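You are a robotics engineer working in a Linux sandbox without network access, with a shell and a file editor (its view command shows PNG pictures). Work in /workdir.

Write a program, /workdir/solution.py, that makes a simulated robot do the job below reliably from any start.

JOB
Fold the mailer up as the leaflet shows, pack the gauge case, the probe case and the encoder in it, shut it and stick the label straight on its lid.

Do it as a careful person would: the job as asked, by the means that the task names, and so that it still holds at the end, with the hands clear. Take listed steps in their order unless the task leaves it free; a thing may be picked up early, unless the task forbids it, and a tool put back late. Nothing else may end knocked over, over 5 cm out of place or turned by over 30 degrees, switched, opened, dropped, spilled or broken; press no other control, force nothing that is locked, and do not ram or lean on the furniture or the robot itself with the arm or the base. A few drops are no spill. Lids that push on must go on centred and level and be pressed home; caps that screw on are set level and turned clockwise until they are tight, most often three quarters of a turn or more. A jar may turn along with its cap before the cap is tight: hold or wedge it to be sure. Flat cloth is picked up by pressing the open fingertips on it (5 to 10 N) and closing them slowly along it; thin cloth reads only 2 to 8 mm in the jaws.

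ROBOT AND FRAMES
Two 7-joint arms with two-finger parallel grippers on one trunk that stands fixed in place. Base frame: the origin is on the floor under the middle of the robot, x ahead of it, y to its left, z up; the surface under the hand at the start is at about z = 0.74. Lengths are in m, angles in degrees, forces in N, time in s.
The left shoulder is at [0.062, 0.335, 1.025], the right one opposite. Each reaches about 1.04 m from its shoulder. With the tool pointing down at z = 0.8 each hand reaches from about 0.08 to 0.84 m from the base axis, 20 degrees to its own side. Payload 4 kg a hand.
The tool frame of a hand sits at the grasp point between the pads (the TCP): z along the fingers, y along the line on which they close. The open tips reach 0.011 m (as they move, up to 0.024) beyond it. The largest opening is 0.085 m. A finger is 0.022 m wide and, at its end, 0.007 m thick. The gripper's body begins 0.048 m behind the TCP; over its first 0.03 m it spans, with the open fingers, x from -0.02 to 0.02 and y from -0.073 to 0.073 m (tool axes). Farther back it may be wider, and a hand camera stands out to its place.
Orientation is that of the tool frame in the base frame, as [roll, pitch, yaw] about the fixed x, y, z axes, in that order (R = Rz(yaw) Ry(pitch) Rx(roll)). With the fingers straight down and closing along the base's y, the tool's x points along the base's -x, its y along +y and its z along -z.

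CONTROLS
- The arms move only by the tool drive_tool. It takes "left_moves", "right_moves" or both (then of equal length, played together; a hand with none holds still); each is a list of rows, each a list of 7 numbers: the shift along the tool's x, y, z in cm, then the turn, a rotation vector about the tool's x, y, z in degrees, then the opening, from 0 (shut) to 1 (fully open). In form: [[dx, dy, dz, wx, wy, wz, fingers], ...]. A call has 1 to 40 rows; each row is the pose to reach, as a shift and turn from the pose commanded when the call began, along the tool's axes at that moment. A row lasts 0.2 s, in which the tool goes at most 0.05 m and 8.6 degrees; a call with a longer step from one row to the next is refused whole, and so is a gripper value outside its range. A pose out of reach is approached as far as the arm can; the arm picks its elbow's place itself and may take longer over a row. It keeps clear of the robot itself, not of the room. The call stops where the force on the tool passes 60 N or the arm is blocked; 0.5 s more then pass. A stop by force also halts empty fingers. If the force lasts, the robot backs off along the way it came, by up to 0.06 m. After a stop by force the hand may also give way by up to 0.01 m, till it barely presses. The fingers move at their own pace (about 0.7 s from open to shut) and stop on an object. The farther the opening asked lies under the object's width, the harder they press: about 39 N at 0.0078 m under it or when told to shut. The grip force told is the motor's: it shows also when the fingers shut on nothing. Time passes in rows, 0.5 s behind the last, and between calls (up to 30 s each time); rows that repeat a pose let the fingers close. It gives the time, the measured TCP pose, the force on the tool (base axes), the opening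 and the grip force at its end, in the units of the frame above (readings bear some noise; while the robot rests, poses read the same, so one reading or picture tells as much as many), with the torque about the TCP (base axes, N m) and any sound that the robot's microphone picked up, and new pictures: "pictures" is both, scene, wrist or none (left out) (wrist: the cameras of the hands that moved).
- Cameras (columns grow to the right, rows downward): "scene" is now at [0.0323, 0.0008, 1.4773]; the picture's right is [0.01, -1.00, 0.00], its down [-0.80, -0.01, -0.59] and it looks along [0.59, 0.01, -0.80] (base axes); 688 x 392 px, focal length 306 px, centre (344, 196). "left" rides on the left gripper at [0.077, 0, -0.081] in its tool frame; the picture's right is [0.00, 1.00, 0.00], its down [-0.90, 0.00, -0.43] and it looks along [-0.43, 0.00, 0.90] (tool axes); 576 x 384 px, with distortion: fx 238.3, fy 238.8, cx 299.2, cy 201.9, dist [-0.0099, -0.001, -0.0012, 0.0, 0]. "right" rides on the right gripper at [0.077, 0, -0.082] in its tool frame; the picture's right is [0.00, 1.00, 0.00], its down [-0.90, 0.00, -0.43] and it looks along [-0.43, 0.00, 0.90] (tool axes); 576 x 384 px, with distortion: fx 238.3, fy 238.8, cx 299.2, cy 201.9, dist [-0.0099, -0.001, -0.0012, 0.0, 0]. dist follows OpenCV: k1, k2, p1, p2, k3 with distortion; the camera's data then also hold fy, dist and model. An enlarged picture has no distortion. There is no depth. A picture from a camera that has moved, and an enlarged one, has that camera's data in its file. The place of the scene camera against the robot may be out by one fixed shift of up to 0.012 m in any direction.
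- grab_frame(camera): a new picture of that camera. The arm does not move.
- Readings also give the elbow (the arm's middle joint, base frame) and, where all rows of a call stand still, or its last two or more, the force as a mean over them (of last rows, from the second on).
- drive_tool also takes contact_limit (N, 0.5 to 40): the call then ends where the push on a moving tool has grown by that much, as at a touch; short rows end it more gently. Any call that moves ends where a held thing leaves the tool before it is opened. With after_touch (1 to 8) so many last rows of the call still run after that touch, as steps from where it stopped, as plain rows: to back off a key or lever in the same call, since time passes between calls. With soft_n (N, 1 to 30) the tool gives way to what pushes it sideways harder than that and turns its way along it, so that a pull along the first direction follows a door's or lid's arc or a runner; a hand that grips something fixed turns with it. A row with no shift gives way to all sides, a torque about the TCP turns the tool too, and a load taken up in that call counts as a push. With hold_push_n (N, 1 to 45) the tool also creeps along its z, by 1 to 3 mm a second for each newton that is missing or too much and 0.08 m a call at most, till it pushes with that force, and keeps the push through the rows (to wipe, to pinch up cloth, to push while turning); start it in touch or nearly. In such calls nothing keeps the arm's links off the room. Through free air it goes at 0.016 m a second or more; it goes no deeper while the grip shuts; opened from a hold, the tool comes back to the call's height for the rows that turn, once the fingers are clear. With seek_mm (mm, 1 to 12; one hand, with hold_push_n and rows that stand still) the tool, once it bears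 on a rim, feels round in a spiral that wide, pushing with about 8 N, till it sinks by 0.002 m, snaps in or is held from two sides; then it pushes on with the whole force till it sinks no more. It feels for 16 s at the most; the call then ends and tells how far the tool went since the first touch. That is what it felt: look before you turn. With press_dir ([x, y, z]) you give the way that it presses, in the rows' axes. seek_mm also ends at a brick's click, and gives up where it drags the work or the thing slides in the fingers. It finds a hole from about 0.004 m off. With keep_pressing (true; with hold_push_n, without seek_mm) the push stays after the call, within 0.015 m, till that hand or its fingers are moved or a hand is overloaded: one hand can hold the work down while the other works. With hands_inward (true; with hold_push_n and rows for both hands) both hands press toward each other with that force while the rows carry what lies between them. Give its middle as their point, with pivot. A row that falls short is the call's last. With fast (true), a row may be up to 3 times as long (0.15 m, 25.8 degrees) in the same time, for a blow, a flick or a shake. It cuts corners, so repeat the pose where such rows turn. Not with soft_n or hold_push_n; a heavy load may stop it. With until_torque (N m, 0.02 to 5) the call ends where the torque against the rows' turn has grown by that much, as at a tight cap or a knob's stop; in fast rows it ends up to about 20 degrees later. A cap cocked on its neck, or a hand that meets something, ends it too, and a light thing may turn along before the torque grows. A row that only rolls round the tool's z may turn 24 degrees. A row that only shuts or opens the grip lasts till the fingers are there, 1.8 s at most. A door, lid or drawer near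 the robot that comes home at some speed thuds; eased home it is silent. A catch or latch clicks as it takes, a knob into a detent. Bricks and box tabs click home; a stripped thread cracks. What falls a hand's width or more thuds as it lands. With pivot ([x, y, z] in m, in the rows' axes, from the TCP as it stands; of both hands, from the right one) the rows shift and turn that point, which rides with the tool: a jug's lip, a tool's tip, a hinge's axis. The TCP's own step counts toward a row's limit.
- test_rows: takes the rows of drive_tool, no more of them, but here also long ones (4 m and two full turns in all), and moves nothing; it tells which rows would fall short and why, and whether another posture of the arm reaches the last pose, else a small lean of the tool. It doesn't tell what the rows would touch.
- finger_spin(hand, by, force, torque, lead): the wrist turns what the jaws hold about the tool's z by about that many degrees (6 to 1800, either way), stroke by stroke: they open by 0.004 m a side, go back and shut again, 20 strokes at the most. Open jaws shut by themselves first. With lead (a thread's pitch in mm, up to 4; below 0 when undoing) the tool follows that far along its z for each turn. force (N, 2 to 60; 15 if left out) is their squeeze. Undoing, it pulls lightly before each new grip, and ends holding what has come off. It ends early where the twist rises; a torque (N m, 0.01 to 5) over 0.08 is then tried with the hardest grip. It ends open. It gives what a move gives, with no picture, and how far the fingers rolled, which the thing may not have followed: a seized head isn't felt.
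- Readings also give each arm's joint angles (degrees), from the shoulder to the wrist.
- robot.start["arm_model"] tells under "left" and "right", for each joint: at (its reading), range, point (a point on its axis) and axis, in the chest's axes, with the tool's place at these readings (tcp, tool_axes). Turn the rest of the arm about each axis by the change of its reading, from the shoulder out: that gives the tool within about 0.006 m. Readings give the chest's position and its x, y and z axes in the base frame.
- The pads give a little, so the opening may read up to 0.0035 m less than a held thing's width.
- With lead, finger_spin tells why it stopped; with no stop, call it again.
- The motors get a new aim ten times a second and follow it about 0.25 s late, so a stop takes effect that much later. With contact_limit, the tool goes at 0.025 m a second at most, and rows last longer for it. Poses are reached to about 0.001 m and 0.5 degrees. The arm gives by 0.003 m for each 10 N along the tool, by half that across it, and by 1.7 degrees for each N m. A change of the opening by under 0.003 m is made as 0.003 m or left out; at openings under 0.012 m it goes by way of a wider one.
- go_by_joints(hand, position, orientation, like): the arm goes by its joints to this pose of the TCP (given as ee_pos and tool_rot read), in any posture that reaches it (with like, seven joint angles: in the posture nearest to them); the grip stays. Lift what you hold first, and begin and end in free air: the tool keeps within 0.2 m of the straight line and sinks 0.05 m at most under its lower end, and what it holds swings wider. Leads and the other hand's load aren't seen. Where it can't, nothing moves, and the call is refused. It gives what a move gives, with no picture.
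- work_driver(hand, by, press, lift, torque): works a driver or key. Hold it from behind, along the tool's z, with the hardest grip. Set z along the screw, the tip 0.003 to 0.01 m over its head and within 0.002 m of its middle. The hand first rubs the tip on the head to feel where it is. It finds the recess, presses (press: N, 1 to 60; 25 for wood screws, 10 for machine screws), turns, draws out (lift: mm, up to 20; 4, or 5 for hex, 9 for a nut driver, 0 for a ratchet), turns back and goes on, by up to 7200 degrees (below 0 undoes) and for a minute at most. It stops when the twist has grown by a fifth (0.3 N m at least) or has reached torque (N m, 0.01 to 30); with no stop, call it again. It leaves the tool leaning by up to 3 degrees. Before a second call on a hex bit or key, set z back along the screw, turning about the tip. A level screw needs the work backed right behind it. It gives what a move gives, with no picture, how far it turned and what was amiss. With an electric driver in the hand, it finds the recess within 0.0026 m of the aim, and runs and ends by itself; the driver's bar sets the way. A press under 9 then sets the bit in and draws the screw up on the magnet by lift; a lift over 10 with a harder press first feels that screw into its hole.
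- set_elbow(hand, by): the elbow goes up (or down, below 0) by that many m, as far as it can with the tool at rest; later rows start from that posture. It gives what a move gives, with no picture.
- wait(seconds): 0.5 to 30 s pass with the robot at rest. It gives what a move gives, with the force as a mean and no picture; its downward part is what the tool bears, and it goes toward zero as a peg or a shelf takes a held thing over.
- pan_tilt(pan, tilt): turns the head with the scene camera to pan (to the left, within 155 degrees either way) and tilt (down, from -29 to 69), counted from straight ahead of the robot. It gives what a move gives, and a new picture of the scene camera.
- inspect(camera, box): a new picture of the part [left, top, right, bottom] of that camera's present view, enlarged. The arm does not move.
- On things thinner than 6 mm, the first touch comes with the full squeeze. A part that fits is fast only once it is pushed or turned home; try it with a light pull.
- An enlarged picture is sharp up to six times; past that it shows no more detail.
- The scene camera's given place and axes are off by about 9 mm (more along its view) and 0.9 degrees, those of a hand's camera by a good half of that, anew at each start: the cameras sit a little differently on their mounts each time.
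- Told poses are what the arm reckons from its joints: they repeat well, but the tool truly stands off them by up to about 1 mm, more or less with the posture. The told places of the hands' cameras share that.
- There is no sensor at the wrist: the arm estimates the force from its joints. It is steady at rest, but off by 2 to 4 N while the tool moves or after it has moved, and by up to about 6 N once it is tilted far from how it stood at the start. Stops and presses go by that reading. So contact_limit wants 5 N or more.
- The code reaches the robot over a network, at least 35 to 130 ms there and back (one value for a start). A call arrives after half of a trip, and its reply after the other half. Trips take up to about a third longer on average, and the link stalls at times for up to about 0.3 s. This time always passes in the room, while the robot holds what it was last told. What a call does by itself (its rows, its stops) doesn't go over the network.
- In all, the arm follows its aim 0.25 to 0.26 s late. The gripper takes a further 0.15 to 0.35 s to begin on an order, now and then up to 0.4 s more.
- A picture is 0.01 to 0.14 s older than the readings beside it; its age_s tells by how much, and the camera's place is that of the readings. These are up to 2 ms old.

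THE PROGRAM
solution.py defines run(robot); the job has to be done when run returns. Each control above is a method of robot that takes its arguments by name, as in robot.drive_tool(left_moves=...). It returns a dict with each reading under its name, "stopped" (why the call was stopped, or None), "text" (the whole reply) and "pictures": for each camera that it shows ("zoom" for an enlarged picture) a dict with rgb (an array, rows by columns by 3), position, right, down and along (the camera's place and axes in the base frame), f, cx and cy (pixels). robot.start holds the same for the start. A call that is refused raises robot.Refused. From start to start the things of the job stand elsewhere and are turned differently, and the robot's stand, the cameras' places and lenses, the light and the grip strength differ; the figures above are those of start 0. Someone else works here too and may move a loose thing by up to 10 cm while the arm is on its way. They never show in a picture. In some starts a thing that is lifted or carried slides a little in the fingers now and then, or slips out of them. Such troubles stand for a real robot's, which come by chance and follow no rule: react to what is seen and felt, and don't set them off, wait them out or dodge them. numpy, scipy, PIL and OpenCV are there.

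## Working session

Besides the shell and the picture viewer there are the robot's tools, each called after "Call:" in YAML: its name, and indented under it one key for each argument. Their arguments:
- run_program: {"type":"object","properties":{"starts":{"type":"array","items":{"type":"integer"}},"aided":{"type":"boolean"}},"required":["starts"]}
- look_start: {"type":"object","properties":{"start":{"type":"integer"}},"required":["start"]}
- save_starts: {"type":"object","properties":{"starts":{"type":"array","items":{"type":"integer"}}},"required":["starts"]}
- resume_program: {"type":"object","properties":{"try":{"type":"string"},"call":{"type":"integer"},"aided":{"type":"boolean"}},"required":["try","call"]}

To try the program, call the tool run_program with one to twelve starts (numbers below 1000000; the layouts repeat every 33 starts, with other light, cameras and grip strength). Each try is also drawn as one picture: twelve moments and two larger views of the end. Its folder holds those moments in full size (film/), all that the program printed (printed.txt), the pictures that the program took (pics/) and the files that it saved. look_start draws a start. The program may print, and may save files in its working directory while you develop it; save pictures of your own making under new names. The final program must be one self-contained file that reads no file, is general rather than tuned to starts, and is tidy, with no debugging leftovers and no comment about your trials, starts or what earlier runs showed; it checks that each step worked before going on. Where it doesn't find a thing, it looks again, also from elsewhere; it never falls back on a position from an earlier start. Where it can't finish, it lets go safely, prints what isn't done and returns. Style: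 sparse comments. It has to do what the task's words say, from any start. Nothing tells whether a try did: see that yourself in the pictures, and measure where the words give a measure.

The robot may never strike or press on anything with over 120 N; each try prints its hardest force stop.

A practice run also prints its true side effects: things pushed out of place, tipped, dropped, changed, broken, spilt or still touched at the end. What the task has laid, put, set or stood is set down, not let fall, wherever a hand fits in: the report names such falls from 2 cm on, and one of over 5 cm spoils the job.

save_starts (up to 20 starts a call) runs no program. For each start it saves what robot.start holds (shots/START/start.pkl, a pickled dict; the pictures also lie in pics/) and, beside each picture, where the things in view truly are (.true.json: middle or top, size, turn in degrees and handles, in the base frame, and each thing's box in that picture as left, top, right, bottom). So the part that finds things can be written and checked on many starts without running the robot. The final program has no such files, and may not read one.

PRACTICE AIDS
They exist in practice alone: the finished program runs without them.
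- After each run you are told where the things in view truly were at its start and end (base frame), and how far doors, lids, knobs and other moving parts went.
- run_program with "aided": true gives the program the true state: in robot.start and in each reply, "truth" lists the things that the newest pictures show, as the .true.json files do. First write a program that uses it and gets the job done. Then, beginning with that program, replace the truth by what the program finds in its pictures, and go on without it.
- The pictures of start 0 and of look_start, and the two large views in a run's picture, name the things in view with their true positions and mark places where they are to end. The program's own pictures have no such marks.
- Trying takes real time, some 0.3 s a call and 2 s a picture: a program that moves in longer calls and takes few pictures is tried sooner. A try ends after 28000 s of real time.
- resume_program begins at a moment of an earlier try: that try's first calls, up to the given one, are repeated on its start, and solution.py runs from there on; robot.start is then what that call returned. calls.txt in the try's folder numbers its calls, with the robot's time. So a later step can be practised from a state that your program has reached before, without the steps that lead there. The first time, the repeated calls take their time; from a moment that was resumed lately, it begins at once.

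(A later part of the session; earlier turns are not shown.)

View /tmp/m.png

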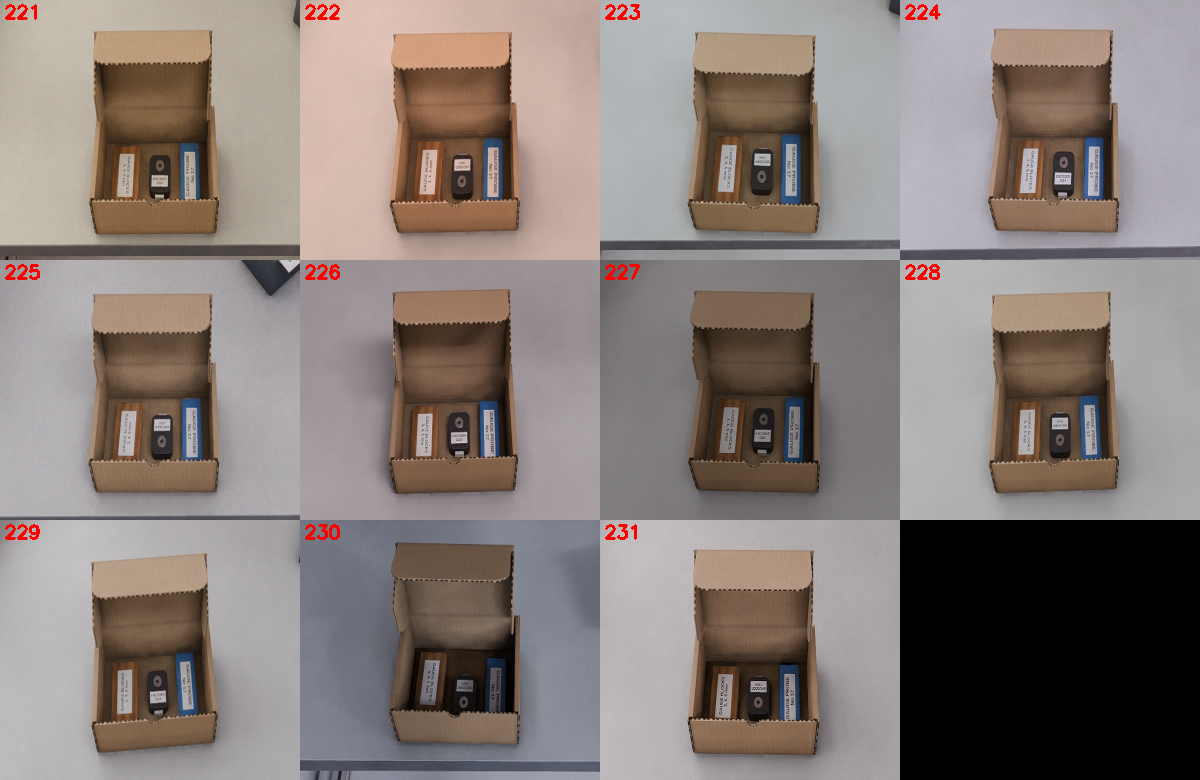

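View /workdir/runs/084_start226/film.png

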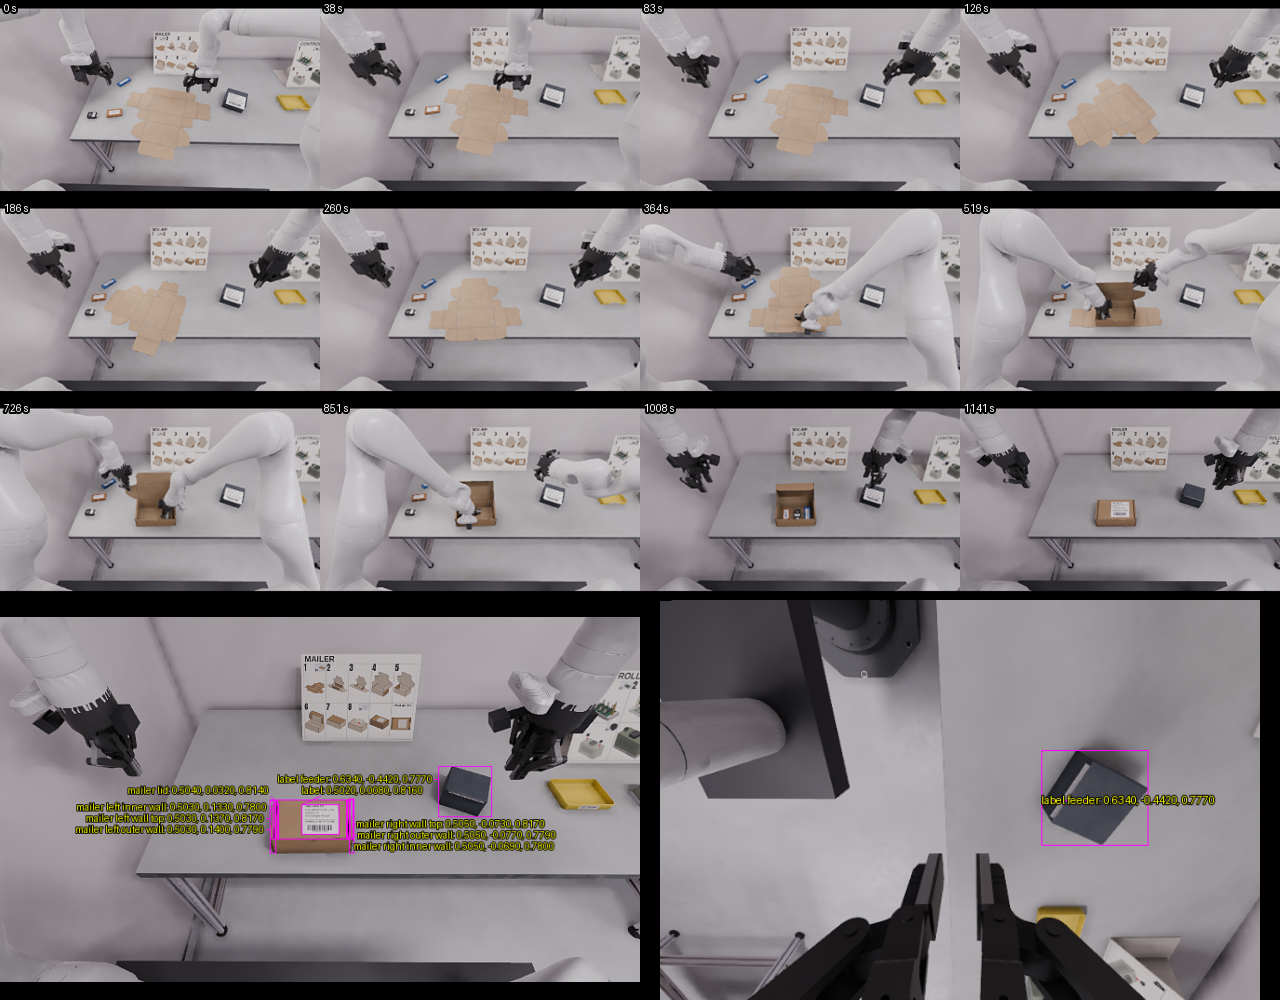

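Call:
run_program:
  starts: [232,233,234,235,236,237,238,239,240,241,242]

```text
start 232: the program ran to its end; ended at 974 s after 428 calls; force stops 0; side effects: none; picture: runs/085_start232/film.png
truly, at the start (base frame, m): mailer middle [0.485, 0.015, 0.741], turned -103.0 degrees; gauge case middle [0.587, 0.337, 0.748], turned -172.0 degrees; mailer inside top [0.489, 0.014, 0.743], turned -103.0 degrees; probe case middle [0.864, 0.309, 0.748], turned 111.0 degrees; encoder middle [0.798, 0.15, 0.748], turned -101.0 degrees; label middle [0.653, -0.362, 0.815], turned -65.0 degrees; mailer right back ear middle [0.556, -0.139, 0.741], turned to 0.0 degrees (shut 90.0, open 0.0); mailer right wall top middle [0.444, -0.167, 0.741], turned to 0.0 degrees (shut 90.0, open 0.0); mailer right outer wall middle [0.453, -0.127, 0.741], turned to -0.0 degrees (shut 90.0, open 0.0); mailer right inner wall middle [0.436, -0.207, 0.741], turned to 0.0 degrees (shut 90.0, open 0.0); mailer left inner wall middle [0.534, 0.237, 0.741], turned to 0.0 degrees (shut 90.0, open 0.0); mailer right lid wing middle [0.66, -0.152, 0.741], turned to 0.0 degrees (shut 90.0, open 0.0); mailer left wall top middle [0.526, 0.198, 0.741], turned to 0.0 degrees (shut 90.0, open 0.0); mailer left front ear middle [0.414, 0.169, 0.741], turned to -0.0 degrees (shut 90.0, open 0.0); mailer left outer wall middle [0.517, 0.158, 0.741], turned to -0.0 degrees (shut 90.0, open 0.0); mailer back wall middle [0.587, -0.007, 0.741], turned to -0.0 degrees (shut 90.0, open 0.0)
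truly, at the end (base frame, m): label middle [0.486, 0.013, 0.817], turned -95.0 degrees; mailer left wall top middle [0.496, 0.139, 0.817], turned to 89.7 degrees (shut 90.0, open 0.0); mailer left inner wall middle [0.495, 0.135, 0.78], turned to 89.7 degrees (shut 90.0, open 0.0); mailer right wall top middle [0.485, -0.071, 0.816], turned to 90.4 degrees (shut 90.0, open 0.0); label feeder middle [0.683, -0.348, 0.777], turned -65.0 degrees; mailer right outer wall middle [0.485, -0.075, 0.779], turned to 89.6 degrees (shut 90.0, open 0.0); mailer right lid wing middle [0.486, -0.063, 0.786], turned to 90.7 degrees (shut 90.0, open 0.0); mailer right inner wall middle [0.485, -0.068, 0.779], turned to 89.0 degrees (shut 90.0, open 0.0); mailer lid middle [0.491, 0.034, 0.814], turned to 91.2 degrees (shut 90.0, open 0.0)
truly, parts that move: mailer right back ear turns from 90 (shut) to 0 (open) degrees: 0 at the start, -78.9 to 167.4 on the way, 89.6 at the end; mailer right wall top turns from 90 (shut) to 0 (open) degrees: 0 at the start, 0 to 93 on the way, 90.4 at the end; mailer right outer wall turns from 90 (shut) to 0 (open) degrees: -0 at the start, -0 to 90.3 on the way, 89.6 at the end; mailer right inner wall turns from 90 (shut) to 0 (open) degrees: 0 at the start, -0.1 to 109.8 on the way, 89 at the end; mailer left inner wall turns from 90 (shut) to 0 (open) degrees: 0 at the start, -0.1 to 124.5 on the way, 89.7 at the end; mailer right lid wing turns from 90 (shut) to 0 (open) degrees: 0 at the start, -0.3 to 172 on the way, 90.7 at the end; mailer left wall top turns from 90 (shut) to 0 (open) degrees: 0 at the start, 0 to 92.3 on the way, 89.7 at the end; mailer left front ear turns from 90 (shut) to 0 (open) degrees: -0 at the start, -78.4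 to 172 on the way, 89.6 at the end
The mailer is folded, packed, shut and labelled.

start 233: the program ran to its end; ended at 994 s after 431 calls; force stops 0; side effects: none; picture: runs/085_start233/film.png
truly, at the start (base frame, m): mailer middle [0.49, 0.131, 0.741], turned -103.0 degrees; gauge case middle [0.695, 0.289, 0.748], turned -147.0 degrees; mailer inside top [0.494, 0.13, 0.743], turned -103.0 degrees; probe case middle [0.844, 0.318, 0.748], turned 131.0 degrees; encoder middle [0.712, 0.498, 0.748], turned 82.0 degrees; label middle [0.774, -0.351, 0.815], turned -125.0 degrees; mailer left inner wall middle [0.54, 0.352, 0.741], turned to 0.0 degrees (shut 90.0, open 0.0); mailer left wall top middle [0.531, 0.313, 0.741], turned to 0.0 degrees (shut 90.0, open 0.0); mailer left outer wall middle [0.522, 0.273, 0.741], turned to -0.0 degrees (shut 90.0, open 0.0); mailer left front ear middle [0.42, 0.285, 0.741], turned to -0.0 degrees (shut 90.0, open 0.0); mailer right wall top middle [0.449, -0.052, 0.741], turned to 0.0 degrees (shut 90.0, open 0.0); mailer right inner wall middle [0.44, -0.091, 0.741], turned to 0.0 degrees (shut 90.0, open 0.0); mailer right outer wall middle [0.458, -0.012, 0.741], turned to -0.0 degrees (shut 90.0, open 0.0); mailer left back ear middle [0.62, 0.24, 0.741], turned to 0.0 degrees (shut 90.0, open 0.0); mailer right back ear middle [0.56, -0.024, 0.741], turned to 0.0 degrees (shut 90.0, open 0.0); mailer right front ear middle [0.36, 0.022, 0.741], turned to -0.0 degrees (shut 90.0, open 0.0)
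truly, at the end (base frame, m): label middle [0.494, 0.01, 0.816], turned -90.0 degrees; mailer left wall top middle [0.497, 0.136, 0.816], turned to 92.7 degrees (shut 90.0, open 0.0); mailer left inner wall middle [0.497, 0.132, 0.779], turned to 86.7 degrees (shut 90.0, open 0.0); mailer right wall top middle [0.497, -0.075, 0.817], turned to 89.1 degrees (shut 90.0, open 0.0); mailer right outer wall middle [0.497, -0.078, 0.779], turned to 89.6 degrees (shut 90.0, open 0.0); mailer right lid wing middle [0.498, -0.066, 0.786], turned to 91.1 degrees (shut 90.0, open 0.0); mailer right inner wall middle [0.497, -0.071, 0.78], turned to 90.4 degrees (shut 90.0, open 0.0); mailer lid middle [0.497, 0.03, 0.814], turned to 91.0 degrees (shut 90.0, open 0.0)
truly, parts that move: mailer left inner wall turns from 90 (shut) to 0 (open) degrees: 0 at the start, 0 to 100.1 on the way, 86.7 at the end; mailer left wall top turns from 90 (shut) to 0 (open) degrees: 0 at the start, 0 to 94 on the way, 92.7 at the end; mailer left outer wall turns from 90 (shut) to 0 (open) degrees: -0 at the start, -0 to 90.3 on the way, 89.7 at the end; mailer left front ear turns from 90 (shut) to 0 (open) degrees: -0 at the start, -78.4 to 170.8 on the way, 89.6 at the end; mailer right wall top turns from 90 (shut) to 0 (open) degrees: 0 at the start, 0 to 92 on the way, 89.1 at the end; mailer right inner wall turns from 90 (shut) to 0 (open) degrees: 0 at the start, -0.1 to 120.9 on the way, 90.4 at the end; mailer right outer wall turns from 90 (shut) to 0 (open) degrees: -0 at the start, -0 to 90.3 on the way, 89.6 at the end; mailer left back ear turns from 90 (shut) to 0 (open) degrees: 0 at the start, -78.8 to 170.3 on the way, 89.6 at the end
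The mailer is folded, packed, shut and labelled.

start 234: the program ran to its end; ended at 1086 s after 460 calls; force stops 0; side effects: none; picture: runs/085_start234/film.png
truly, at the start (base frame, m): mailer middle [0.467, -0.065, 0.741], turned -121.0 degrees; gauge case middle [0.476, 0.337, 0.748], turned 158.0 degrees; mailer inside top [0.47, -0.067, 0.743], turned -121.0 degrees; probe case middle [0.779, 0.094, 0.748], turned 108.0 degrees; encoder middle [0.603, 0.234, 0.748], turned 127.0 degrees; label middle [0.473, -0.495, 0.815], turned -93.0 degrees; mailer left inner wall middle [0.583, 0.131, 0.741], turned to 0.0 degrees (shut 90.0, open 0.0); mailer left wall top middle [0.562, 0.096, 0.741], turned to 0.0 degrees (shut 90.0, open 0.0); mailer left front ear middle [0.447, 0.104, 0.741], turned to -0.0 degrees (shut 90.0, open 0.0); mailer left outer wall middle [0.541, 0.061, 0.741], turned to -0.0 degrees (shut 90.0, open 0.0); mailer right back ear middle [0.486, -0.233, 0.741], turned to 0.0 degrees (shut 90.0, open 0.0); mailer right lid wing middle [0.581, -0.278, 0.741], turned to 0.0 degrees (shut 90.0, open 0.0); mailer right outer wall middle [0.392, -0.19, 0.741], turned to -0.0 degrees (shut 90.0, open 0.0); mailer right wall top middle [0.371, -0.225, 0.741], turned to 0.0 degrees (shut 90.0, open 0.0); mailer back wall middle [0.556, -0.118, 0.741], turned to -0.0 degrees (shut 90.0, open 0.0); mailer right inner wall middle [0.351, -0.26, 0.741], turned to 0.0 degrees (shut 90.0, open 0.0)
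truly, at the end (base frame, m): label middle [0.432, 0.011, 0.816], turned -93.0 degrees; mailer left wall top middle [0.443, 0.138, 0.816], turned to 92.0 degrees (shut 90.0, open 0.0); label feeder middle [0.506, -0.496, 0.777], turned -93.0 degrees; mailer left outer wall middle [0.443, 0.141, 0.779], turned to 89.6 degrees (shut 90.0, open 0.0); mailer left inner wall middle [0.443, 0.134, 0.779], turned to 87.4 degrees (shut 90.0, open 0.0); mailer right wall top middle [0.433, -0.072, 0.817], turned to 90.2 degrees (shut 90.0, open 0.0); mailer right outer wall middle [0.433, -0.076, 0.779], turned to 89.6 degrees (shut 90.0, open 0.0); mailer right lid wing middle [0.434, -0.063, 0.786], turned to 92.3 degrees (shut 90.0, open 0.0); mailer right inner wall middle [0.433, -0.068, 0.779], turned to 89.2 degrees (shut 90.0, open 0.0); mailer lid middle [0.439, 0.033, 0.814], turned to 91.4 degrees (shut 90.0, open 0.0)
truly, parts that move: mailer left inner wall turns from 90 (shut) to 0 (open) degrees: 0 at the start, -0.1 to 110.5 on the way, 87.4 at the end; mailer left wall top turns from 90 (shut) to 0 (open) degrees: 0 at the start, 0 to 94.5 on the way, 92 at the end; mailer left front ear turns from 90 (shut) to 0 (open) degrees: -0 at the start, -77.8 to 171.7 on the way, 89.6 at the end; mailer left outer wall turns from 90 (shut) to 0 (open) degrees: -0 at the start, -0 to 90.3 on the way, 89.6 at the end; mailer right back ear turns from 90 (shut) to 0 (open) degrees: 0 at the start, -78.8 to 164.6 on the way, 89.6 at the end; mailer right lid wing turns from 90 (shut) to 0 (open) degrees: 0 at the start, 0 to 172 on the way, 92.3 at the end; mailer right outer wall turns from 90 (shut) to 0 (open) degrees: -0 at the start, -0 to 90.4 on the way, 89.6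 at the end; mailer right wall top turns from 90 (shut) to 0 (open) degrees: 0 at the start, 0 to 93.1 on the way, 90.2 at the end
The mailer is folded, packed, shut and labelled.

start 235: the program ran to its end; ended at 982 s after 423 calls; force stops 0; side effects: none; picture: runs/085_start235/film.png
truly, at the start (base frame, m): mailer middle [0.53, 0.155, 0.741], turned -86.0 degrees; gauge case middle [0.379, 0.362, 0.748], turned 54.0 degrees; mailer inside top [0.534, 0.155, 0.743], turned -86.0 degrees; probe case middle [0.661, 0.407, 0.748], turned -144.0 degrees; encoder middle [0.495, 0.584, 0.748], turned -109.0 degrees; label middle [0.693, -0.249, 0.815], turned -98.0 degrees; mailer right front ear middle [0.437, 0.013, 0.741], turned to -0.0 degrees (shut 90.0, open 0.0); mailer left inner wall middle [0.514, 0.382, 0.741], turned to 0.0 degrees (shut 90.0, open 0.0); mailer right outer wall middle [0.541, 0.01, 0.741], turned to 0.0 degrees (shut 90.0, open 0.0); mailer front wall middle [0.427, 0.148, 0.741], turned to 0.0 degrees (shut 90.0, open 0.0); mailer right wall top middle [0.543, -0.031, 0.741], turned to 0.0 degrees (shut 90.0, open 0.0); mailer left wall top middle [0.517, 0.342, 0.741], turned to 0.0 degrees (shut 90.0, open 0.0); mailer right inner wall middle [0.546, -0.071, 0.741], turned to 0.0 degrees (shut 90.0, open 0.0); mailer left front ear middle [0.418, 0.283, 0.741], turned to -0.0 degrees (shut 90.0, open 0.0); mailer left outer wall middle [0.52, 0.301, 0.741], turned to 0.0 degrees (shut 90.0, open 0.0); mailer left back ear middle [0.623, 0.297, 0.741], turned to 0.0 degrees (shut 90.0, open 0.0)
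truly, at the end (base frame, m): label middle [0.427, 0.017, 0.816], turned -90.0 degrees; mailer left wall top middle [0.43, 0.143, 0.817], turned to 90.3 degrees (shut 90.0, open 0.0); mailer left outer wall middle [0.43, 0.146, 0.779], turned to 89.6 degrees (shut 90.0, open 0.0); mailer left inner wall middle [0.43, 0.139, 0.779], turned to 89.1 degrees (shut 90.0, open 0.0); mailer right wall top middle [0.431, -0.068, 0.817], turned to 89.0 degrees (shut 90.0, open 0.0); mailer right outer wall middle [0.431, -0.071, 0.779], turned to 89.6 degrees (shut 90.0, open 0.0); mailer lid middle [0.431, 0.038, 0.814], turned to 91.0 degrees (shut 90.0, open 0.0); mailer right lid wing middle [0.431, -0.059, 0.786], turned to 91.8 degrees (shut 90.0, open 0.0); mailer right inner wall middle [0.431, -0.064, 0.78], turned to 90.4 degrees (shut 90.0, open 0.0)
truly, parts that move: mailer right front ear turns from 90 (shut) to 0 (open) degrees: -0 at the start, -78.9 to 168.7 on the way, 89.6 at the end; mailer left inner wall turns from 90 (shut) to 0 (open) degrees: 0 at the start, 0 to 123.3 on the way, 89.1 at the end; mailer right outer wall turns from 90 (shut) to 0 (open) degrees: 0 at the start, 0 to 90.7 on the way, 89.6 at the end; mailer front wall turns from 90 (shut) to 0 (open) degrees: 0 at the start, -0.1 to 161.8 on the way, 89.3 at the end; mailer right wall top turns from 90 (shut) to 0 (open) degrees: 0 at the start, 0 to 91.8 on the way, 89 at the end; mailer left wall top turns from 90 (shut) to 0 (open) degrees: 0 at the start, 0 to 92.9 on the way, 90.3 at the end; mailer right inner wall turns from 90 (shut) to 0 (open) degrees: 0 at the start, 0 to 121.7 on the way, 90.4 at the end; mailer left front ear turns from 90 (shut) to 0 (open) degrees: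 -0 at the start, -78.9 to 171.1 on the way, 89.6 at the end
The mailer is folded, packed, shut and labelled.

start 236: the program ran to its end; ended at 1014 s after 438 calls; force stops 0; side effects: none; picture: runs/085_start236/film.png
truly, at the start (base frame, m): mailer middle [0.579, 0.082, 0.741], turned -69.0 degrees; gauge case middle [0.547, 0.515, 0.748], turned -40.0 degrees; mailer inside top [0.583, 0.084, 0.743], turned -69.0 degrees; probe case middle [0.707, 0.519, 0.748], turned 115.0 degrees; encoder middle [0.825, 0.357, 0.748], turned -91.0 degrees; label middle [0.75, -0.313, 0.815], turned -66.0 degrees; mailer left inner wall middle [0.497, 0.294, 0.741], turned to 0.0 degrees (shut 90.0, open 0.0); mailer left wall top middle [0.511, 0.256, 0.741], turned to 0.0 degrees (shut 90.0, open 0.0); mailer front wall middle [0.483, 0.044, 0.741], turned to 0.0 degrees (shut 90.0, open 0.0); mailer left outer wall middle [0.526, 0.218, 0.741], turned to -0.0 degrees (shut 90.0, open 0.0); mailer right front ear middle [0.533, -0.081, 0.741], turned to -0.0 degrees (shut 90.0, open 0.0); mailer left back ear middle [0.626, 0.245, 0.741], turned to 0.0 degrees (shut 90.0, open 0.0); mailer left front ear middle [0.435, 0.171, 0.741], turned to -0.0 degrees (shut 90.0, open 0.0); mailer left lid wing middle [0.727, 0.274, 0.741], turned to 0.0 degrees (shut 90.0, open 0.0); mailer right outer wall middle [0.632, -0.054, 0.741], turned to -0.0 degrees (shut 90.0, open 0.0); mailer right wall top middle [0.647, -0.092, 0.741], turned to 0.0 degrees (shut 90.0, open 0.0)
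truly, at the end (base frame, m): label middle [0.478, 0.01, 0.816], turned -89.0 degrees; mailer left wall top middle [0.478, 0.138, 0.817], turned to 88.8 degrees (shut 90.0, open 0.0); mailer left inner wall middle [0.478, 0.134, 0.78], turned to 90.7 degrees (shut 90.0, open 0.0); mailer right wall top middle [0.483, -0.072, 0.817], turned to 87.8 degrees (shut 90.0, open 0.0); mailer right outer wall middle [0.483, -0.076, 0.779], turned to 89.6 degrees (shut 90.0, open 0.0); mailer right inner wall middle [0.483, -0.069, 0.78], turned to 91.6 degrees (shut 90.0, open 0.0); mailer lid middle [0.481, 0.033, 0.814], turned to 91.1 degrees (shut 90.0, open 0.0)
truly, parts that move: mailer left inner wall turns from 90 (shut) to 0 (open) degrees: 0 at the start, -0.1 to 123.7 on the way, 90.7 at the end; mailer left wall top turns from 90 (shut) to 0 (open) degrees: 0 at the start, 0 to 91.6 on the way, 88.8 at the end; mailer front wall turns from 90 (shut) to 0 (open) degrees: 0 at the start, -1.9 to 161.7 on the way, 89.4 at the end; mailer left outer wall turns from 90 (shut) to 0 (open) degrees: -0 at the start, -0 to 90.4 on the way, 89.6 at the end; mailer right front ear turns from 90 (shut) to 0 (open) degrees: -0 at the start, -78.4 to 171.6 on the way, 89.6 at the end; mailer left back ear turns from 90 (shut) to 0 (open) degrees: 0 at the start, -78.8 to 168.6 on the way, 89.6 at the end; mailer left front ear turns from 90 (shut) to 0 (open) degrees: -0 at the start, -78.4 to 171.3 on the way, 89.6 at the end; mailer left lid wing turns from 90 (shut) to 0 (open) degrees: 0 at the start, -0.2 to 172 on the way, 93.8 at the end
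The mailer is folded, packed, shut and labelled.

start 237: the program ran to its end; ended at 1021 s after 435 calls; force stops 0; side effects: none; picture: runs/085_start237/film.png
truly, at the start (base frame, m): mailer middle [0.596, -0.049, 0.741], turned -107.0 degrees; gauge case middle [0.506, 0.299, 0.748], turned -20.0 degrees; mailer inside top [0.6, -0.05, 0.743], turned -107.0 degrees; probe case middle [0.723, 0.468, 0.748], turned -101.0 degrees; encoder middle [0.712, 0.332, 0.748], turned 137.0 degrees; label middle [0.63, -0.369, 0.815], turned -81.0 degrees; mailer right outer wall middle [0.553, -0.189, 0.741], turned to -0.0 degrees (shut 90.0, open 0.0); mailer right front ear middle [0.458, -0.148, 0.741], turned to -0.0 degrees (shut 90.0, open 0.0); mailer right wall top middle [0.541, -0.228, 0.741], turned to 0.0 degrees (shut 90.0, open 0.0); mailer front wall middle [0.497, -0.018, 0.741], turned to 0.0 degrees (shut 90.0, open 0.0); mailer right inner wall middle [0.529, -0.266, 0.741], turned to 0.0 degrees (shut 90.0, open 0.0); mailer right back ear middle [0.654, -0.209, 0.741], turned to 0.0 degrees (shut 90.0, open 0.0); mailer back wall middle [0.696, -0.08, 0.741], turned to -0.0 degrees (shut 90.0, open 0.0); mailer left inner wall middle [0.664, 0.168, 0.741], turned to 0.0 degrees (shut 90.0, open 0.0); mailer left front ear middle [0.538, 0.11, 0.741], turned to -0.0 degrees (shut 90.0, open 0.0); label feeder middle [0.663, -0.364, 0.777], turned -81.0 degrees
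truly, at the end (base frame, m): label middle [0.502, 0.011, 0.816], turned -92.0 degrees; mailer left wall top middle [0.509, 0.139, 0.817], turned to 88.2 degrees (shut 90.0, open 0.0); mailer left outer wall middle [0.509, 0.142, 0.779], turned to 89.6 degrees (shut 90.0, open 0.0); mailer left inner wall middle [0.508, 0.135, 0.78], turned to 91.3 degrees (shut 90.0, open 0.0); label feeder middle [0.663, -0.364, 0.777], turned -81.0 degrees; mailer right wall top middle [0.499, -0.072, 0.817], turned to 89.4 degrees (shut 90.0, open 0.0); mailer right outer wall middle [0.499, -0.075, 0.779], turned to 89.6 degrees (shut 90.0, open 0.0); mailer right inner wall middle [0.499, -0.068, 0.78], turned to 90.0 degrees (shut 90.0, open 0.0); mailer lid middle [0.504, 0.034, 0.814], turned to 91.2 degrees (shut 90.0, open 0.0)
truly, parts that move: mailer right outer wall turns from 90 (shut) to 0 (open) degrees: -0 at the start, -0 to 90.3 on the way, 89.6 at the end; mailer right front ear turns from 90 (shut) to 0 (open) degrees: -0 at the start, -77 to 166.6 on the way, 89.6 at the end; mailer right wall top turns from 90 (shut) to 0 (open) degrees: 0 at the start, 0 to 92.4 on the way, 89.4 at the end; mailer front wall turns from 90 (shut) to 0 (open) degrees: 0 at the start, -0.8 to 161.2 on the way, 89.4 at the end; mailer right inner wall turns from 90 (shut) to 0 (open) degrees: 0 at the start, -0.1 to 121.7 on the way, 90 at the end; mailer right back ear turns from 90 (shut) to 0 (open) degrees: 0 at the start, -78.8 to 164.9 on the way, 89.6 at the end; mailer back wall turns from 90 (shut) to 0 (open) degrees: -0 at the start, -0 to 162.1 on the way, 90.8 at the end; mailer left inner wall turns from 90 (shut) to 0 (open) degrees: 0 at the start, -0.1 to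 123.4 on the way, 91.3 at the end
The mailer is folded, packed, shut and labelled.

start 238: the program ran to its end; ended at 990 s after 440 calls; force stops 0; side effects: none; picture: runs/085_start238/film.png
truly, at the start (base frame, m): mailer middle [0.496, -0.074, 0.741], turned -94.0 degrees; gauge case middle [0.62, 0.312, 0.748], turned 23.0 degrees; mailer inside top [0.5, -0.074, 0.743], turned -94.0 degrees; probe case middle [0.775, 0.289, 0.748], turned -19.0 degrees; encoder middle [0.824, 0.079, 0.748], turned -120.0 degrees; label middle [0.754, -0.33, 0.815], turned -83.0 degrees; mailer right outer wall middle [0.485, -0.22, 0.741], turned to -0.0 degrees (shut 90.0, open 0.0); mailer right wall top middle [0.483, -0.261, 0.741], turned to 0.0 degrees (shut 90.0, open 0.0); mailer right back ear middle [0.589, -0.216, 0.741], turned to 0.0 degrees (shut 90.0, open 0.0); mailer right inner wall middle [0.48, -0.301, 0.741], turned to 0.0 degrees (shut 90.0, open 0.0); mailer right front ear middle [0.384, -0.202, 0.741], turned to -0.0 degrees (shut 90.0, open 0.0); mailer back wall middle [0.6, -0.081, 0.741], turned to -0.0 degrees (shut 90.0, open 0.0); mailer left inner wall middle [0.512, 0.152, 0.741], turned to 0.0 degrees (shut 90.0, open 0.0); mailer front wall middle [0.392, -0.067, 0.741], turned to 0.0 degrees (shut 90.0, open 0.0); mailer left wall top middle [0.509, 0.112, 0.741], turned to 0.0 degrees (shut 90.0, open 0.0); mailer right lid wing middle [0.693, -0.214, 0.741], turned to 0.0 degrees (shut 90.0, open 0.0)
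truly, at the end (base frame, m): label middle [0.487, 0.012, 0.816], turned -90.0 degrees; mailer left wall top middle [0.49, 0.139, 0.817], turned to 88.4 degrees (shut 90.0, open 0.0); mailer left outer wall middle [0.49, 0.143, 0.779], turned to 89.6 degrees (shut 90.0, open 0.0); mailer left inner wall middle [0.49, 0.136, 0.78], turned to 91.0 degrees (shut 90.0, open 0.0); mailer right wall top middle [0.492, -0.071, 0.817], turned to 88.5 degrees (shut 90.0, open 0.0); mailer right outer wall middle [0.492, -0.074, 0.779], turned to 89.6 degrees (shut 90.0, open 0.0); mailer lid middle [0.491, 0.034, 0.814], turned to 91.2 degrees (shut 90.0, open 0.0); mailer right inner wall middle [0.492, -0.067, 0.78], turned to 90.9 degrees (shut 90.0, open 0.0)
truly, parts that move: mailer right outer wall turns from 90 (shut) to 0 (open) degrees: -0 at the start, -0 to 90.4 on the way, 89.6 at the end; mailer right wall top turns from 90 (shut) to 0 (open) degrees: 0 at the start, 0 to 91.4 on the way, 88.5 at the end; mailer right back ear turns from 90 (shut) to 0 (open) degrees: 0 at the start, -78.8 to 164.3 on the way, 89.6 at the end; mailer right inner wall turns from 90 (shut) to 0 (open) degrees: 0 at the start, -0.1 to 122 on the way, 90.9 at the end; mailer right front ear turns from 90 (shut) to 0 (open) degrees: -0 at the start, -77.5 to 169 on the way, 89.6 at the end; mailer back wall turns from 90 (shut) to 0 (open) degrees: -0 at the start, -0 to 162.1 on the way, 90.8 at the end; mailer left inner wall turns from 90 (shut) to 0 (open) degrees: 0 at the start, -0.1 to 124.8 on the way, 91 at the end; mailer front wall turns from 90 (shut) to 0 (open) degrees: 0 at the start, -0.2 to 161.4 on the way, 89.4 at the end
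The mailer is folded, packed, shut and labelled.

start 239: the program ran to its end; ended at 1000 s after 424 calls; force stops 0; side effects: none; picture: runs/085_start239/film.png
truly, at the start (base frame, m): mailer middle [0.558, 0.203, 0.741], turned -139.0 degrees; gauge case middle [0.436, 0.497, 0.748], turned -153.0 degrees; mailer inside top [0.561, 0.2, 0.743], turned -139.0 degrees; probe case middle [0.655, 0.496, 0.748], turned -129.0 degrees; encoder middle [0.808, 0.408, 0.748], turned -92.0 degrees; label middle [0.455, -0.395, 0.815], turned -82.0 degrees; mailer right back ear middle [0.525, 0.036, 0.741], turned to 0.0 degrees (shut 90.0, open 0.0); mailer right inner wall middle [0.388, 0.053, 0.741], turned to 0.0 degrees (shut 90.0, open 0.0); mailer right wall top middle [0.418, 0.079, 0.741], turned to 0.0 degrees (shut 90.0, open 0.0); mailer right lid wing middle [0.601, -0.036, 0.741], turned to 0.0 degrees (shut 90.0, open 0.0); mailer right outer wall middle [0.449, 0.106, 0.741], turned to 0.0 degrees (shut 90.0, open 0.0); mailer left front ear middle [0.592, 0.369, 0.741], turned to -0.0 degrees (shut 90.0, open 0.0); mailer back wall middle [0.627, 0.124, 0.741], turned to -0.0 degrees (shut 90.0, open 0.0); mailer right front ear middle [0.389, 0.191, 0.741], turned to -0.0 degrees (shut 90.0, open 0.0); mailer lid middle [0.695, 0.047, 0.741], turned to 0.0 degrees (shut 90.0, open 0.0); mailer front wall middle [0.49, 0.281, 0.741], turned to 0.0 degrees (shut 90.0, open 0.0)
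truly, at the end (base frame, m): label middle [0.457, 0.011, 0.816], turned -90.0 degrees; label feeder middle [0.488, -0.391, 0.777], turned -82.0 degrees; mailer left wall top middle [0.457, 0.138, 0.817], turned to 90.0 degrees (shut 90.0, open 0.0); mailer left inner wall middle [0.457, 0.134, 0.78], turned to 89.5 degrees (shut 90.0, open 0.0); mailer right wall top middle [0.458, -0.073, 0.817], turned to 89.1 degrees (shut 90.0, open 0.0); mailer right outer wall middle [0.458, -0.076, 0.779], turned to 89.6 degrees (shut 90.0, open 0.0); mailer right lid wing middle [0.459, -0.063, 0.786], turned to 91.8 degrees (shut 90.0, open 0.0); mailer right inner wall middle [0.458, -0.069, 0.78], turned to 90.4 degrees (shut 90.0, open 0.0); mailer lid middle [0.458, 0.033, 0.814], turned to 91.1 degrees (shut 90.0, open 0.0)
truly, parts that move: mailer right back ear turns from 90 (shut) to 0 (open) degrees: 0 at the start, -78.9 to 168 on the way, 89.6 at the end; mailer right inner wall turns from 90 (shut) to 0 (open) degrees: 0 at the start, -0.1 to 123.7 on the way, 90.4 at the end; mailer right wall top turns from 90 (shut) to 0 (open) degrees: 0 at the start, 0 to 92.1 on the way, 89.1 at the end; mailer right lid wing turns from 90 (shut) to 0 (open) degrees: 0 at the start, -0.6 to 172 on the way, 91.8 at the end; mailer right outer wall turns from 90 (shut) to 0 (open) degrees: 0 at the start, -0.1 to 90.4 on the way, 89.6 at the end; mailer left front ear turns from 90 (shut) to 0 (open) degrees: -0 at the start, -78.4 to 170.8 on the way, 89.6 at the end; mailer back wall turns from 90 (shut) to 0 (open) degrees: -0 at the start, -0 to 162.1 on the way, 90.9 at the end; mailer right front ear turns from 90 (shut) to 0 (open) degrees: -0 at the start, -78.4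 to 168.1 on the way, 89.6 at the end
The mailer is folded, packed, shut and labelled.

start 240: the program ran to its end; ended at 841 s after 358 calls; force stops 0; side effects: none; picture: runs/085_start240/film.png
truly, at the start (base frame, m): mailer middle [0.535, 0.011, 0.741], turned -88.0 degrees; gauge case middle [0.569, 0.414, 0.748], turned -107.0 degrees; mailer inside top [0.539, 0.012, 0.743], turned -88.0 degrees; probe case middle [0.703, 0.258, 0.748], turned -161.0 degrees; encoder middle [0.857, 0.191, 0.748], turned 159.0 degrees; label middle [0.756, -0.345, 0.815], turned -51.0 degrees; mailer right front ear middle [0.438, -0.128, 0.741], turned to -0.0 degrees (shut 90.0, open 0.0); mailer right outer wall middle [0.541, -0.134, 0.741], turned to -0.0 degrees (shut 90.0, open 0.0); mailer right wall top middle [0.543, -0.175, 0.741], turned to 0.0 degrees (shut 90.0, open 0.0); mailer front wall middle [0.431, 0.007, 0.741], turned to 0.0 degrees (shut 90.0, open 0.0); mailer right inner wall middle [0.545, -0.216, 0.741], turned to 0.0 degrees (shut 90.0, open 0.0); mailer left inner wall middle [0.525, 0.238, 0.741], turned to 0.0 degrees (shut 90.0, open 0.0); mailer left wall top middle [0.527, 0.198, 0.741], turned to 0.0 degrees (shut 90.0, open 0.0); mailer right back ear middle [0.643, -0.119, 0.741], turned to 0.0 degrees (shut 90.0, open 0.0); mailer left front ear middle [0.427, 0.142, 0.741], turned to -0.0 degrees (shut 90.0, open 0.0); mailer left outer wall middle [0.529, 0.157, 0.741], turned to -0.0 degrees (shut 90.0, open 0.0)
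truly, at the end (base frame, m): mailer middle [0.506, 0.034, 0.741], turned -89.0 degrees; gauge case middle [0.509, 0.091, 0.751], turned -179.0 degrees; mailer inside top [0.51, 0.034, 0.743], turned -89.0 degrees; probe case middle [0.511, -0.03, 0.751], turned 1.0 degrees; encoder middle [0.807, 0.348, 0.748], turned 171.0 degrees; label middle [0.756, -0.345, 0.815], turned -51.0 degrees; mailer left lid wing middle [0.542, 0.131, 0.881], turned to 92.1 degrees (shut 90.0, open 0.0); mailer left wall top middle [0.504, 0.139, 0.816], turned to 91.4 degrees (shut 90.0, open 0.0); mailer tuck flap middle [0.537, 0.035, 0.955], turned to 72.9 degrees (shut 90.0, open 0.0); mailer right lid wing middle [0.544, -0.062, 0.881], turned to 90.8 degrees (shut 90.0, open 0.0); mailer left outer wall middle [0.504, 0.143, 0.779], turned to 89.6 degrees (shut 90.0, open 0.0); mailer left inner wall middle [0.504, 0.136, 0.779], turned to 88.0 degrees (shut 90.0, open 0.0); mailer right wall top middle [0.507, -0.071, 0.817], turned to 90.1 degrees (shut 90.0, open 0.0); mailer lid middle [0.571, 0.035, 0.881], turned to 1.5 degrees (shut 90.0, open 0.0); mailer right outer wall middle [0.507, -0.074, 0.779], turned to 89.6 degrees (shut 90.0, open 0.0); mailer right inner wall middle [0.507, -0.067, 0.78], turned to 89.4 degrees (shut 90.0, open 0.0)
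truly, parts that move: mailer right front ear turns from 90 (shut) to 0 (open) degrees: -0 at the start, -78.8 to 168.2 on the way, 89.6 at the end; mailer right outer wall turns from 90 (shut) to 0 (open) degrees: -0 at the start, -0 to 90.3 on the way, 89.6 at the end; mailer right wall top turns from 90 (shut) to 0 (open) degrees: 0 at the start, 0 to 92.1 on the way, 90.1 at the end; mailer front wall turns from 90 (shut) to 0 (open) degrees: 0 at the start, -1.3 to 161.9 on the way, 89.5 at the end; mailer right inner wall turns from 90 (shut) to 0 (open) degrees: 0 at the start, -0.1 to 117.7 on the way, 89.4 at the end; mailer left inner wall turns from 90 (shut) to 0 (open) degrees: 0 at the start, -0.1 to 123.5 on the way, 88 at the end; mailer left wall top turns from 90 (shut) to 0 (open) degrees: 0 at the start, 0 to 93.4 on the way, 91.4 at the end; mailer right back ear turns from 90 (shut) to 0 (open) degrees: 0 at the start, -78.8 to 165 on the way, 89.6 at the end
Stopped: the probe case or encoder was not found. Not done: pack the three things, shut the lid, stick the label on.

start 241: the program ran to its end; ended at 1005 s after 437 calls; force stops 0; side effects: none; picture: runs/085_start241/film.png
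truly, at the start (base frame, m): mailer middle [0.546, 0.031, 0.741], turned -70.0 degrees; gauge case middle [0.576, 0.514, 0.748], turned 6.0 degrees; mailer inside top [0.55, 0.032, 0.743], turned -70.0 degrees; probe case middle [0.813, 0.379, 0.748], turned 40.0 degrees; encoder middle [0.515, 0.364, 0.748], turned 69.0 degrees; label middle [0.742, -0.219, 0.815], turned -106.0 degrees; mailer front wall middle [0.449, -0.005, 0.741], turned to 0.0 degrees (shut 90.0, open 0.0); mailer right front ear middle [0.496, -0.131, 0.741], turned to -0.0 degrees (shut 90.0, open 0.0); mailer right outer wall middle [0.596, -0.106, 0.741], turned to -0.0 degrees (shut 90.0, open 0.0); mailer left inner wall middle [0.469, 0.244, 0.741], turned to 0.0 degrees (shut 90.0, open 0.0); mailer right wall top middle [0.61, -0.145, 0.741], turned to 0.0 degrees (shut 90.0, open 0.0); mailer left wall top middle [0.482, 0.206, 0.741], turned to 0.0 degrees (shut 90.0, open 0.0); mailer right inner wall middle [0.624, -0.183, 0.741], turned to 0.0 degrees (shut 90.0, open 0.0); mailer left front ear middle [0.404, 0.123, 0.741], turned to -0.0 degrees (shut 90.0, open 0.0); mailer right back ear middle [0.689, -0.061, 0.741], turned to 0.0 degrees (shut 90.0, open 0.0); mailer back wall middle [0.644, 0.066, 0.741], turned to -0.0 degrees (shut 90.0, open 0.0)
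truly, at the end (base frame, m): label middle [0.495, 0.034, 0.816], turned -89.0 degrees; mailer left wall top middle [0.495, 0.162, 0.816], turned to 92.0 degrees (shut 90.0, open 0.0); mailer left outer wall middle [0.495, 0.165, 0.779], turned to 89.6 degrees (shut 90.0, open 0.0); mailer left inner wall middle [0.495, 0.158, 0.779], turned to 87.4 degrees (shut 90.0, open 0.0); mailer lid middle [0.496, 0.057, 0.814], turned to 91.0 degrees (shut 90.0, open 0.0); mailer right wall top middle [0.497, -0.049, 0.817], turned to 88.0 degrees (shut 90.0, open 0.0); mailer front wall middle [0.429, 0.056, 0.779], turned to 89.3 degrees (shut 90.0, open 0.0); mailer tuck flap middle [0.432, 0.056, 0.778], turned to 88.6 degrees (shut 90.0, open 0.0)
truly, parts that move: mailer front wall turns from 90 (shut) to 0 (open) degrees: 0 at the start, -0.3 to 161.6 on the way, 89.3 at the end; mailer right front ear turns from 90 (shut) to 0 (open) degrees: -0 at the start, -78.3 to 165.7 on the way, 89.6 at the end; mailer right outer wall turns from 90 (shut) to 0 (open) degrees: -0 at the start, -0 to 90.3 on the way, 89.6 at the end; mailer left inner wall turns from 90 (shut) to 0 (open) degrees: 0 at the start, -0.1 to 110 on the way, 87.4 at the end; mailer right wall top turns from 90 (shut) to 0 (open) degrees: 0 at the start, 0 to 90.4 on the way, 88 at the end; mailer left wall top turns from 90 (shut) to 0 (open) degrees: 0 at the start, 0 to 94 on the way, 92 at the end; mailer right inner wall turns from 90 (shut) to 0 (open) degrees: 0 at the start, -0.1 to 123.6 on the way, 91.4 at the end; mailer left front ear turns from 90 (shut) to 0 (open) degrees: -0 at the start, -78.3 to 167.7 on the way, 89.6 at the end
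The mailer is folded, packed, shut and labelled.

start 242: the program ran to its end; ended at 1040 s after 444 calls; force stops 0; side effects: none; picture: runs/085_start242/film.png
truly, at the start (base frame, m): mailer middle [0.473, 0.073, 0.741], turned -100.0 degrees; gauge case middle [0.439, 0.378, 0.748], turned 25.0 degrees; mailer inside top [0.477, 0.072, 0.743], turned -100.0 degrees; probe case middle [0.659, 0.323, 0.748], turned -100.0 degrees; encoder middle [0.839, 0.211, 0.748], turned -99.0 degrees; label middle [0.662, -0.393, 0.815], turned -108.0 degrees; mailer right outer wall middle [0.449, -0.071, 0.741], turned to -0.0 degrees (shut 90.0, open 0.0); mailer right wall top middle [0.442, -0.111, 0.741], turned to 0.0 degrees (shut 90.0, open 0.0); mailer right inner wall middle [0.435, -0.151, 0.741], turned to 0.0 degrees (shut 90.0, open 0.0); mailer right back ear middle [0.552, -0.078, 0.741], turned to 0.0 degrees (shut 90.0, open 0.0); mailer left inner wall middle [0.512, 0.297, 0.741], turned to 0.0 degrees (shut 90.0, open 0.0); mailer right front ear middle [0.349, -0.043, 0.741], turned to -0.0 degrees (shut 90.0, open 0.0); mailer left wall top middle [0.505, 0.257, 0.741], turned to 0.0 degrees (shut 90.0, open 0.0); mailer left outer wall middle [0.498, 0.217, 0.741], turned to -0.0 degrees (shut 90.0, open 0.0); mailer back wall middle [0.576, 0.055, 0.741], turned to -0.0 degrees (shut 90.0, open 0.0); mailer front wall middle [0.371, 0.09, 0.741], turned to 0.0 degrees (shut 90.0, open 0.0)
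truly, at the end (base frame, m): label middle [0.452, 0.018, 0.816], turned -90.0 degrees; mailer left wall top middle [0.458, 0.143, 0.817], turned to 88.1 degrees (shut 90.0, open 0.0); mailer left outer wall middle [0.458, 0.147, 0.779], turned to 89.6 degrees (shut 90.0, open 0.0); mailer left inner wall middle [0.458, 0.139, 0.78], turned to 91.3 degrees (shut 90.0, open 0.0); mailer right wall top middle [0.456, -0.067, 0.817], turned to 88.6 degrees (shut 90.0, open 0.0); label feeder middle [0.694, -0.403, 0.777], turned -108.0 degrees; mailer lid middle [0.457, 0.038, 0.814], turned to 91.1 degrees (shut 90.0, open 0.0); mailer right outer wall middle [0.456, -0.071, 0.779], turned to 89.6 degrees (shut 90.0, open 0.0); mailer right inner wall middle [0.456, -0.063, 0.78], turned to 90.9 degrees (shut 90.0, open 0.0)
truly, parts that move: mailer right outer wall turns from 90 (shut) to 0 (open) degrees: -0 at the start, -0.1 to 90.3 on the way, 89.6 at the end; mailer right wall top turns from 90 (shut) to 0 (open) degrees: 0 at the start, -1 to 91.9 on the way, 88.6 at the end; mailer right inner wall turns from 90 (shut) to 0 (open) degrees: 0 at the start, -0.1 to 123.2 on the way, 90.9 at the end; mailer right back ear turns from 90 (shut) to 0 (open) degrees: 0 at the start, -78.8 to 164.7 on the way, 89.6 at the end; mailer left inner wall turns from 90 (shut) to 0 (open) degrees: 0 at the start, -0.1 to 123.6 on the way, 91.3 at the end; mailer right front ear turns from 90 (shut) to 0 (open) degrees: -0 at the start, -77.6 to 170.7 on the way, 89.6 at the end; mailer left wall top turns from 90 (shut) to 0 (open) degrees: 0 at the start, -0.8 to 91.5 on the way, 88.1 at the end; mailer left outer wall turns from 90 (shut) to 0 (open) degrees: -0 at the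 start, -0.1 to 90.4 on the way, 89.6 at the end
The mailer is folded, packed, shut and labelled.
```

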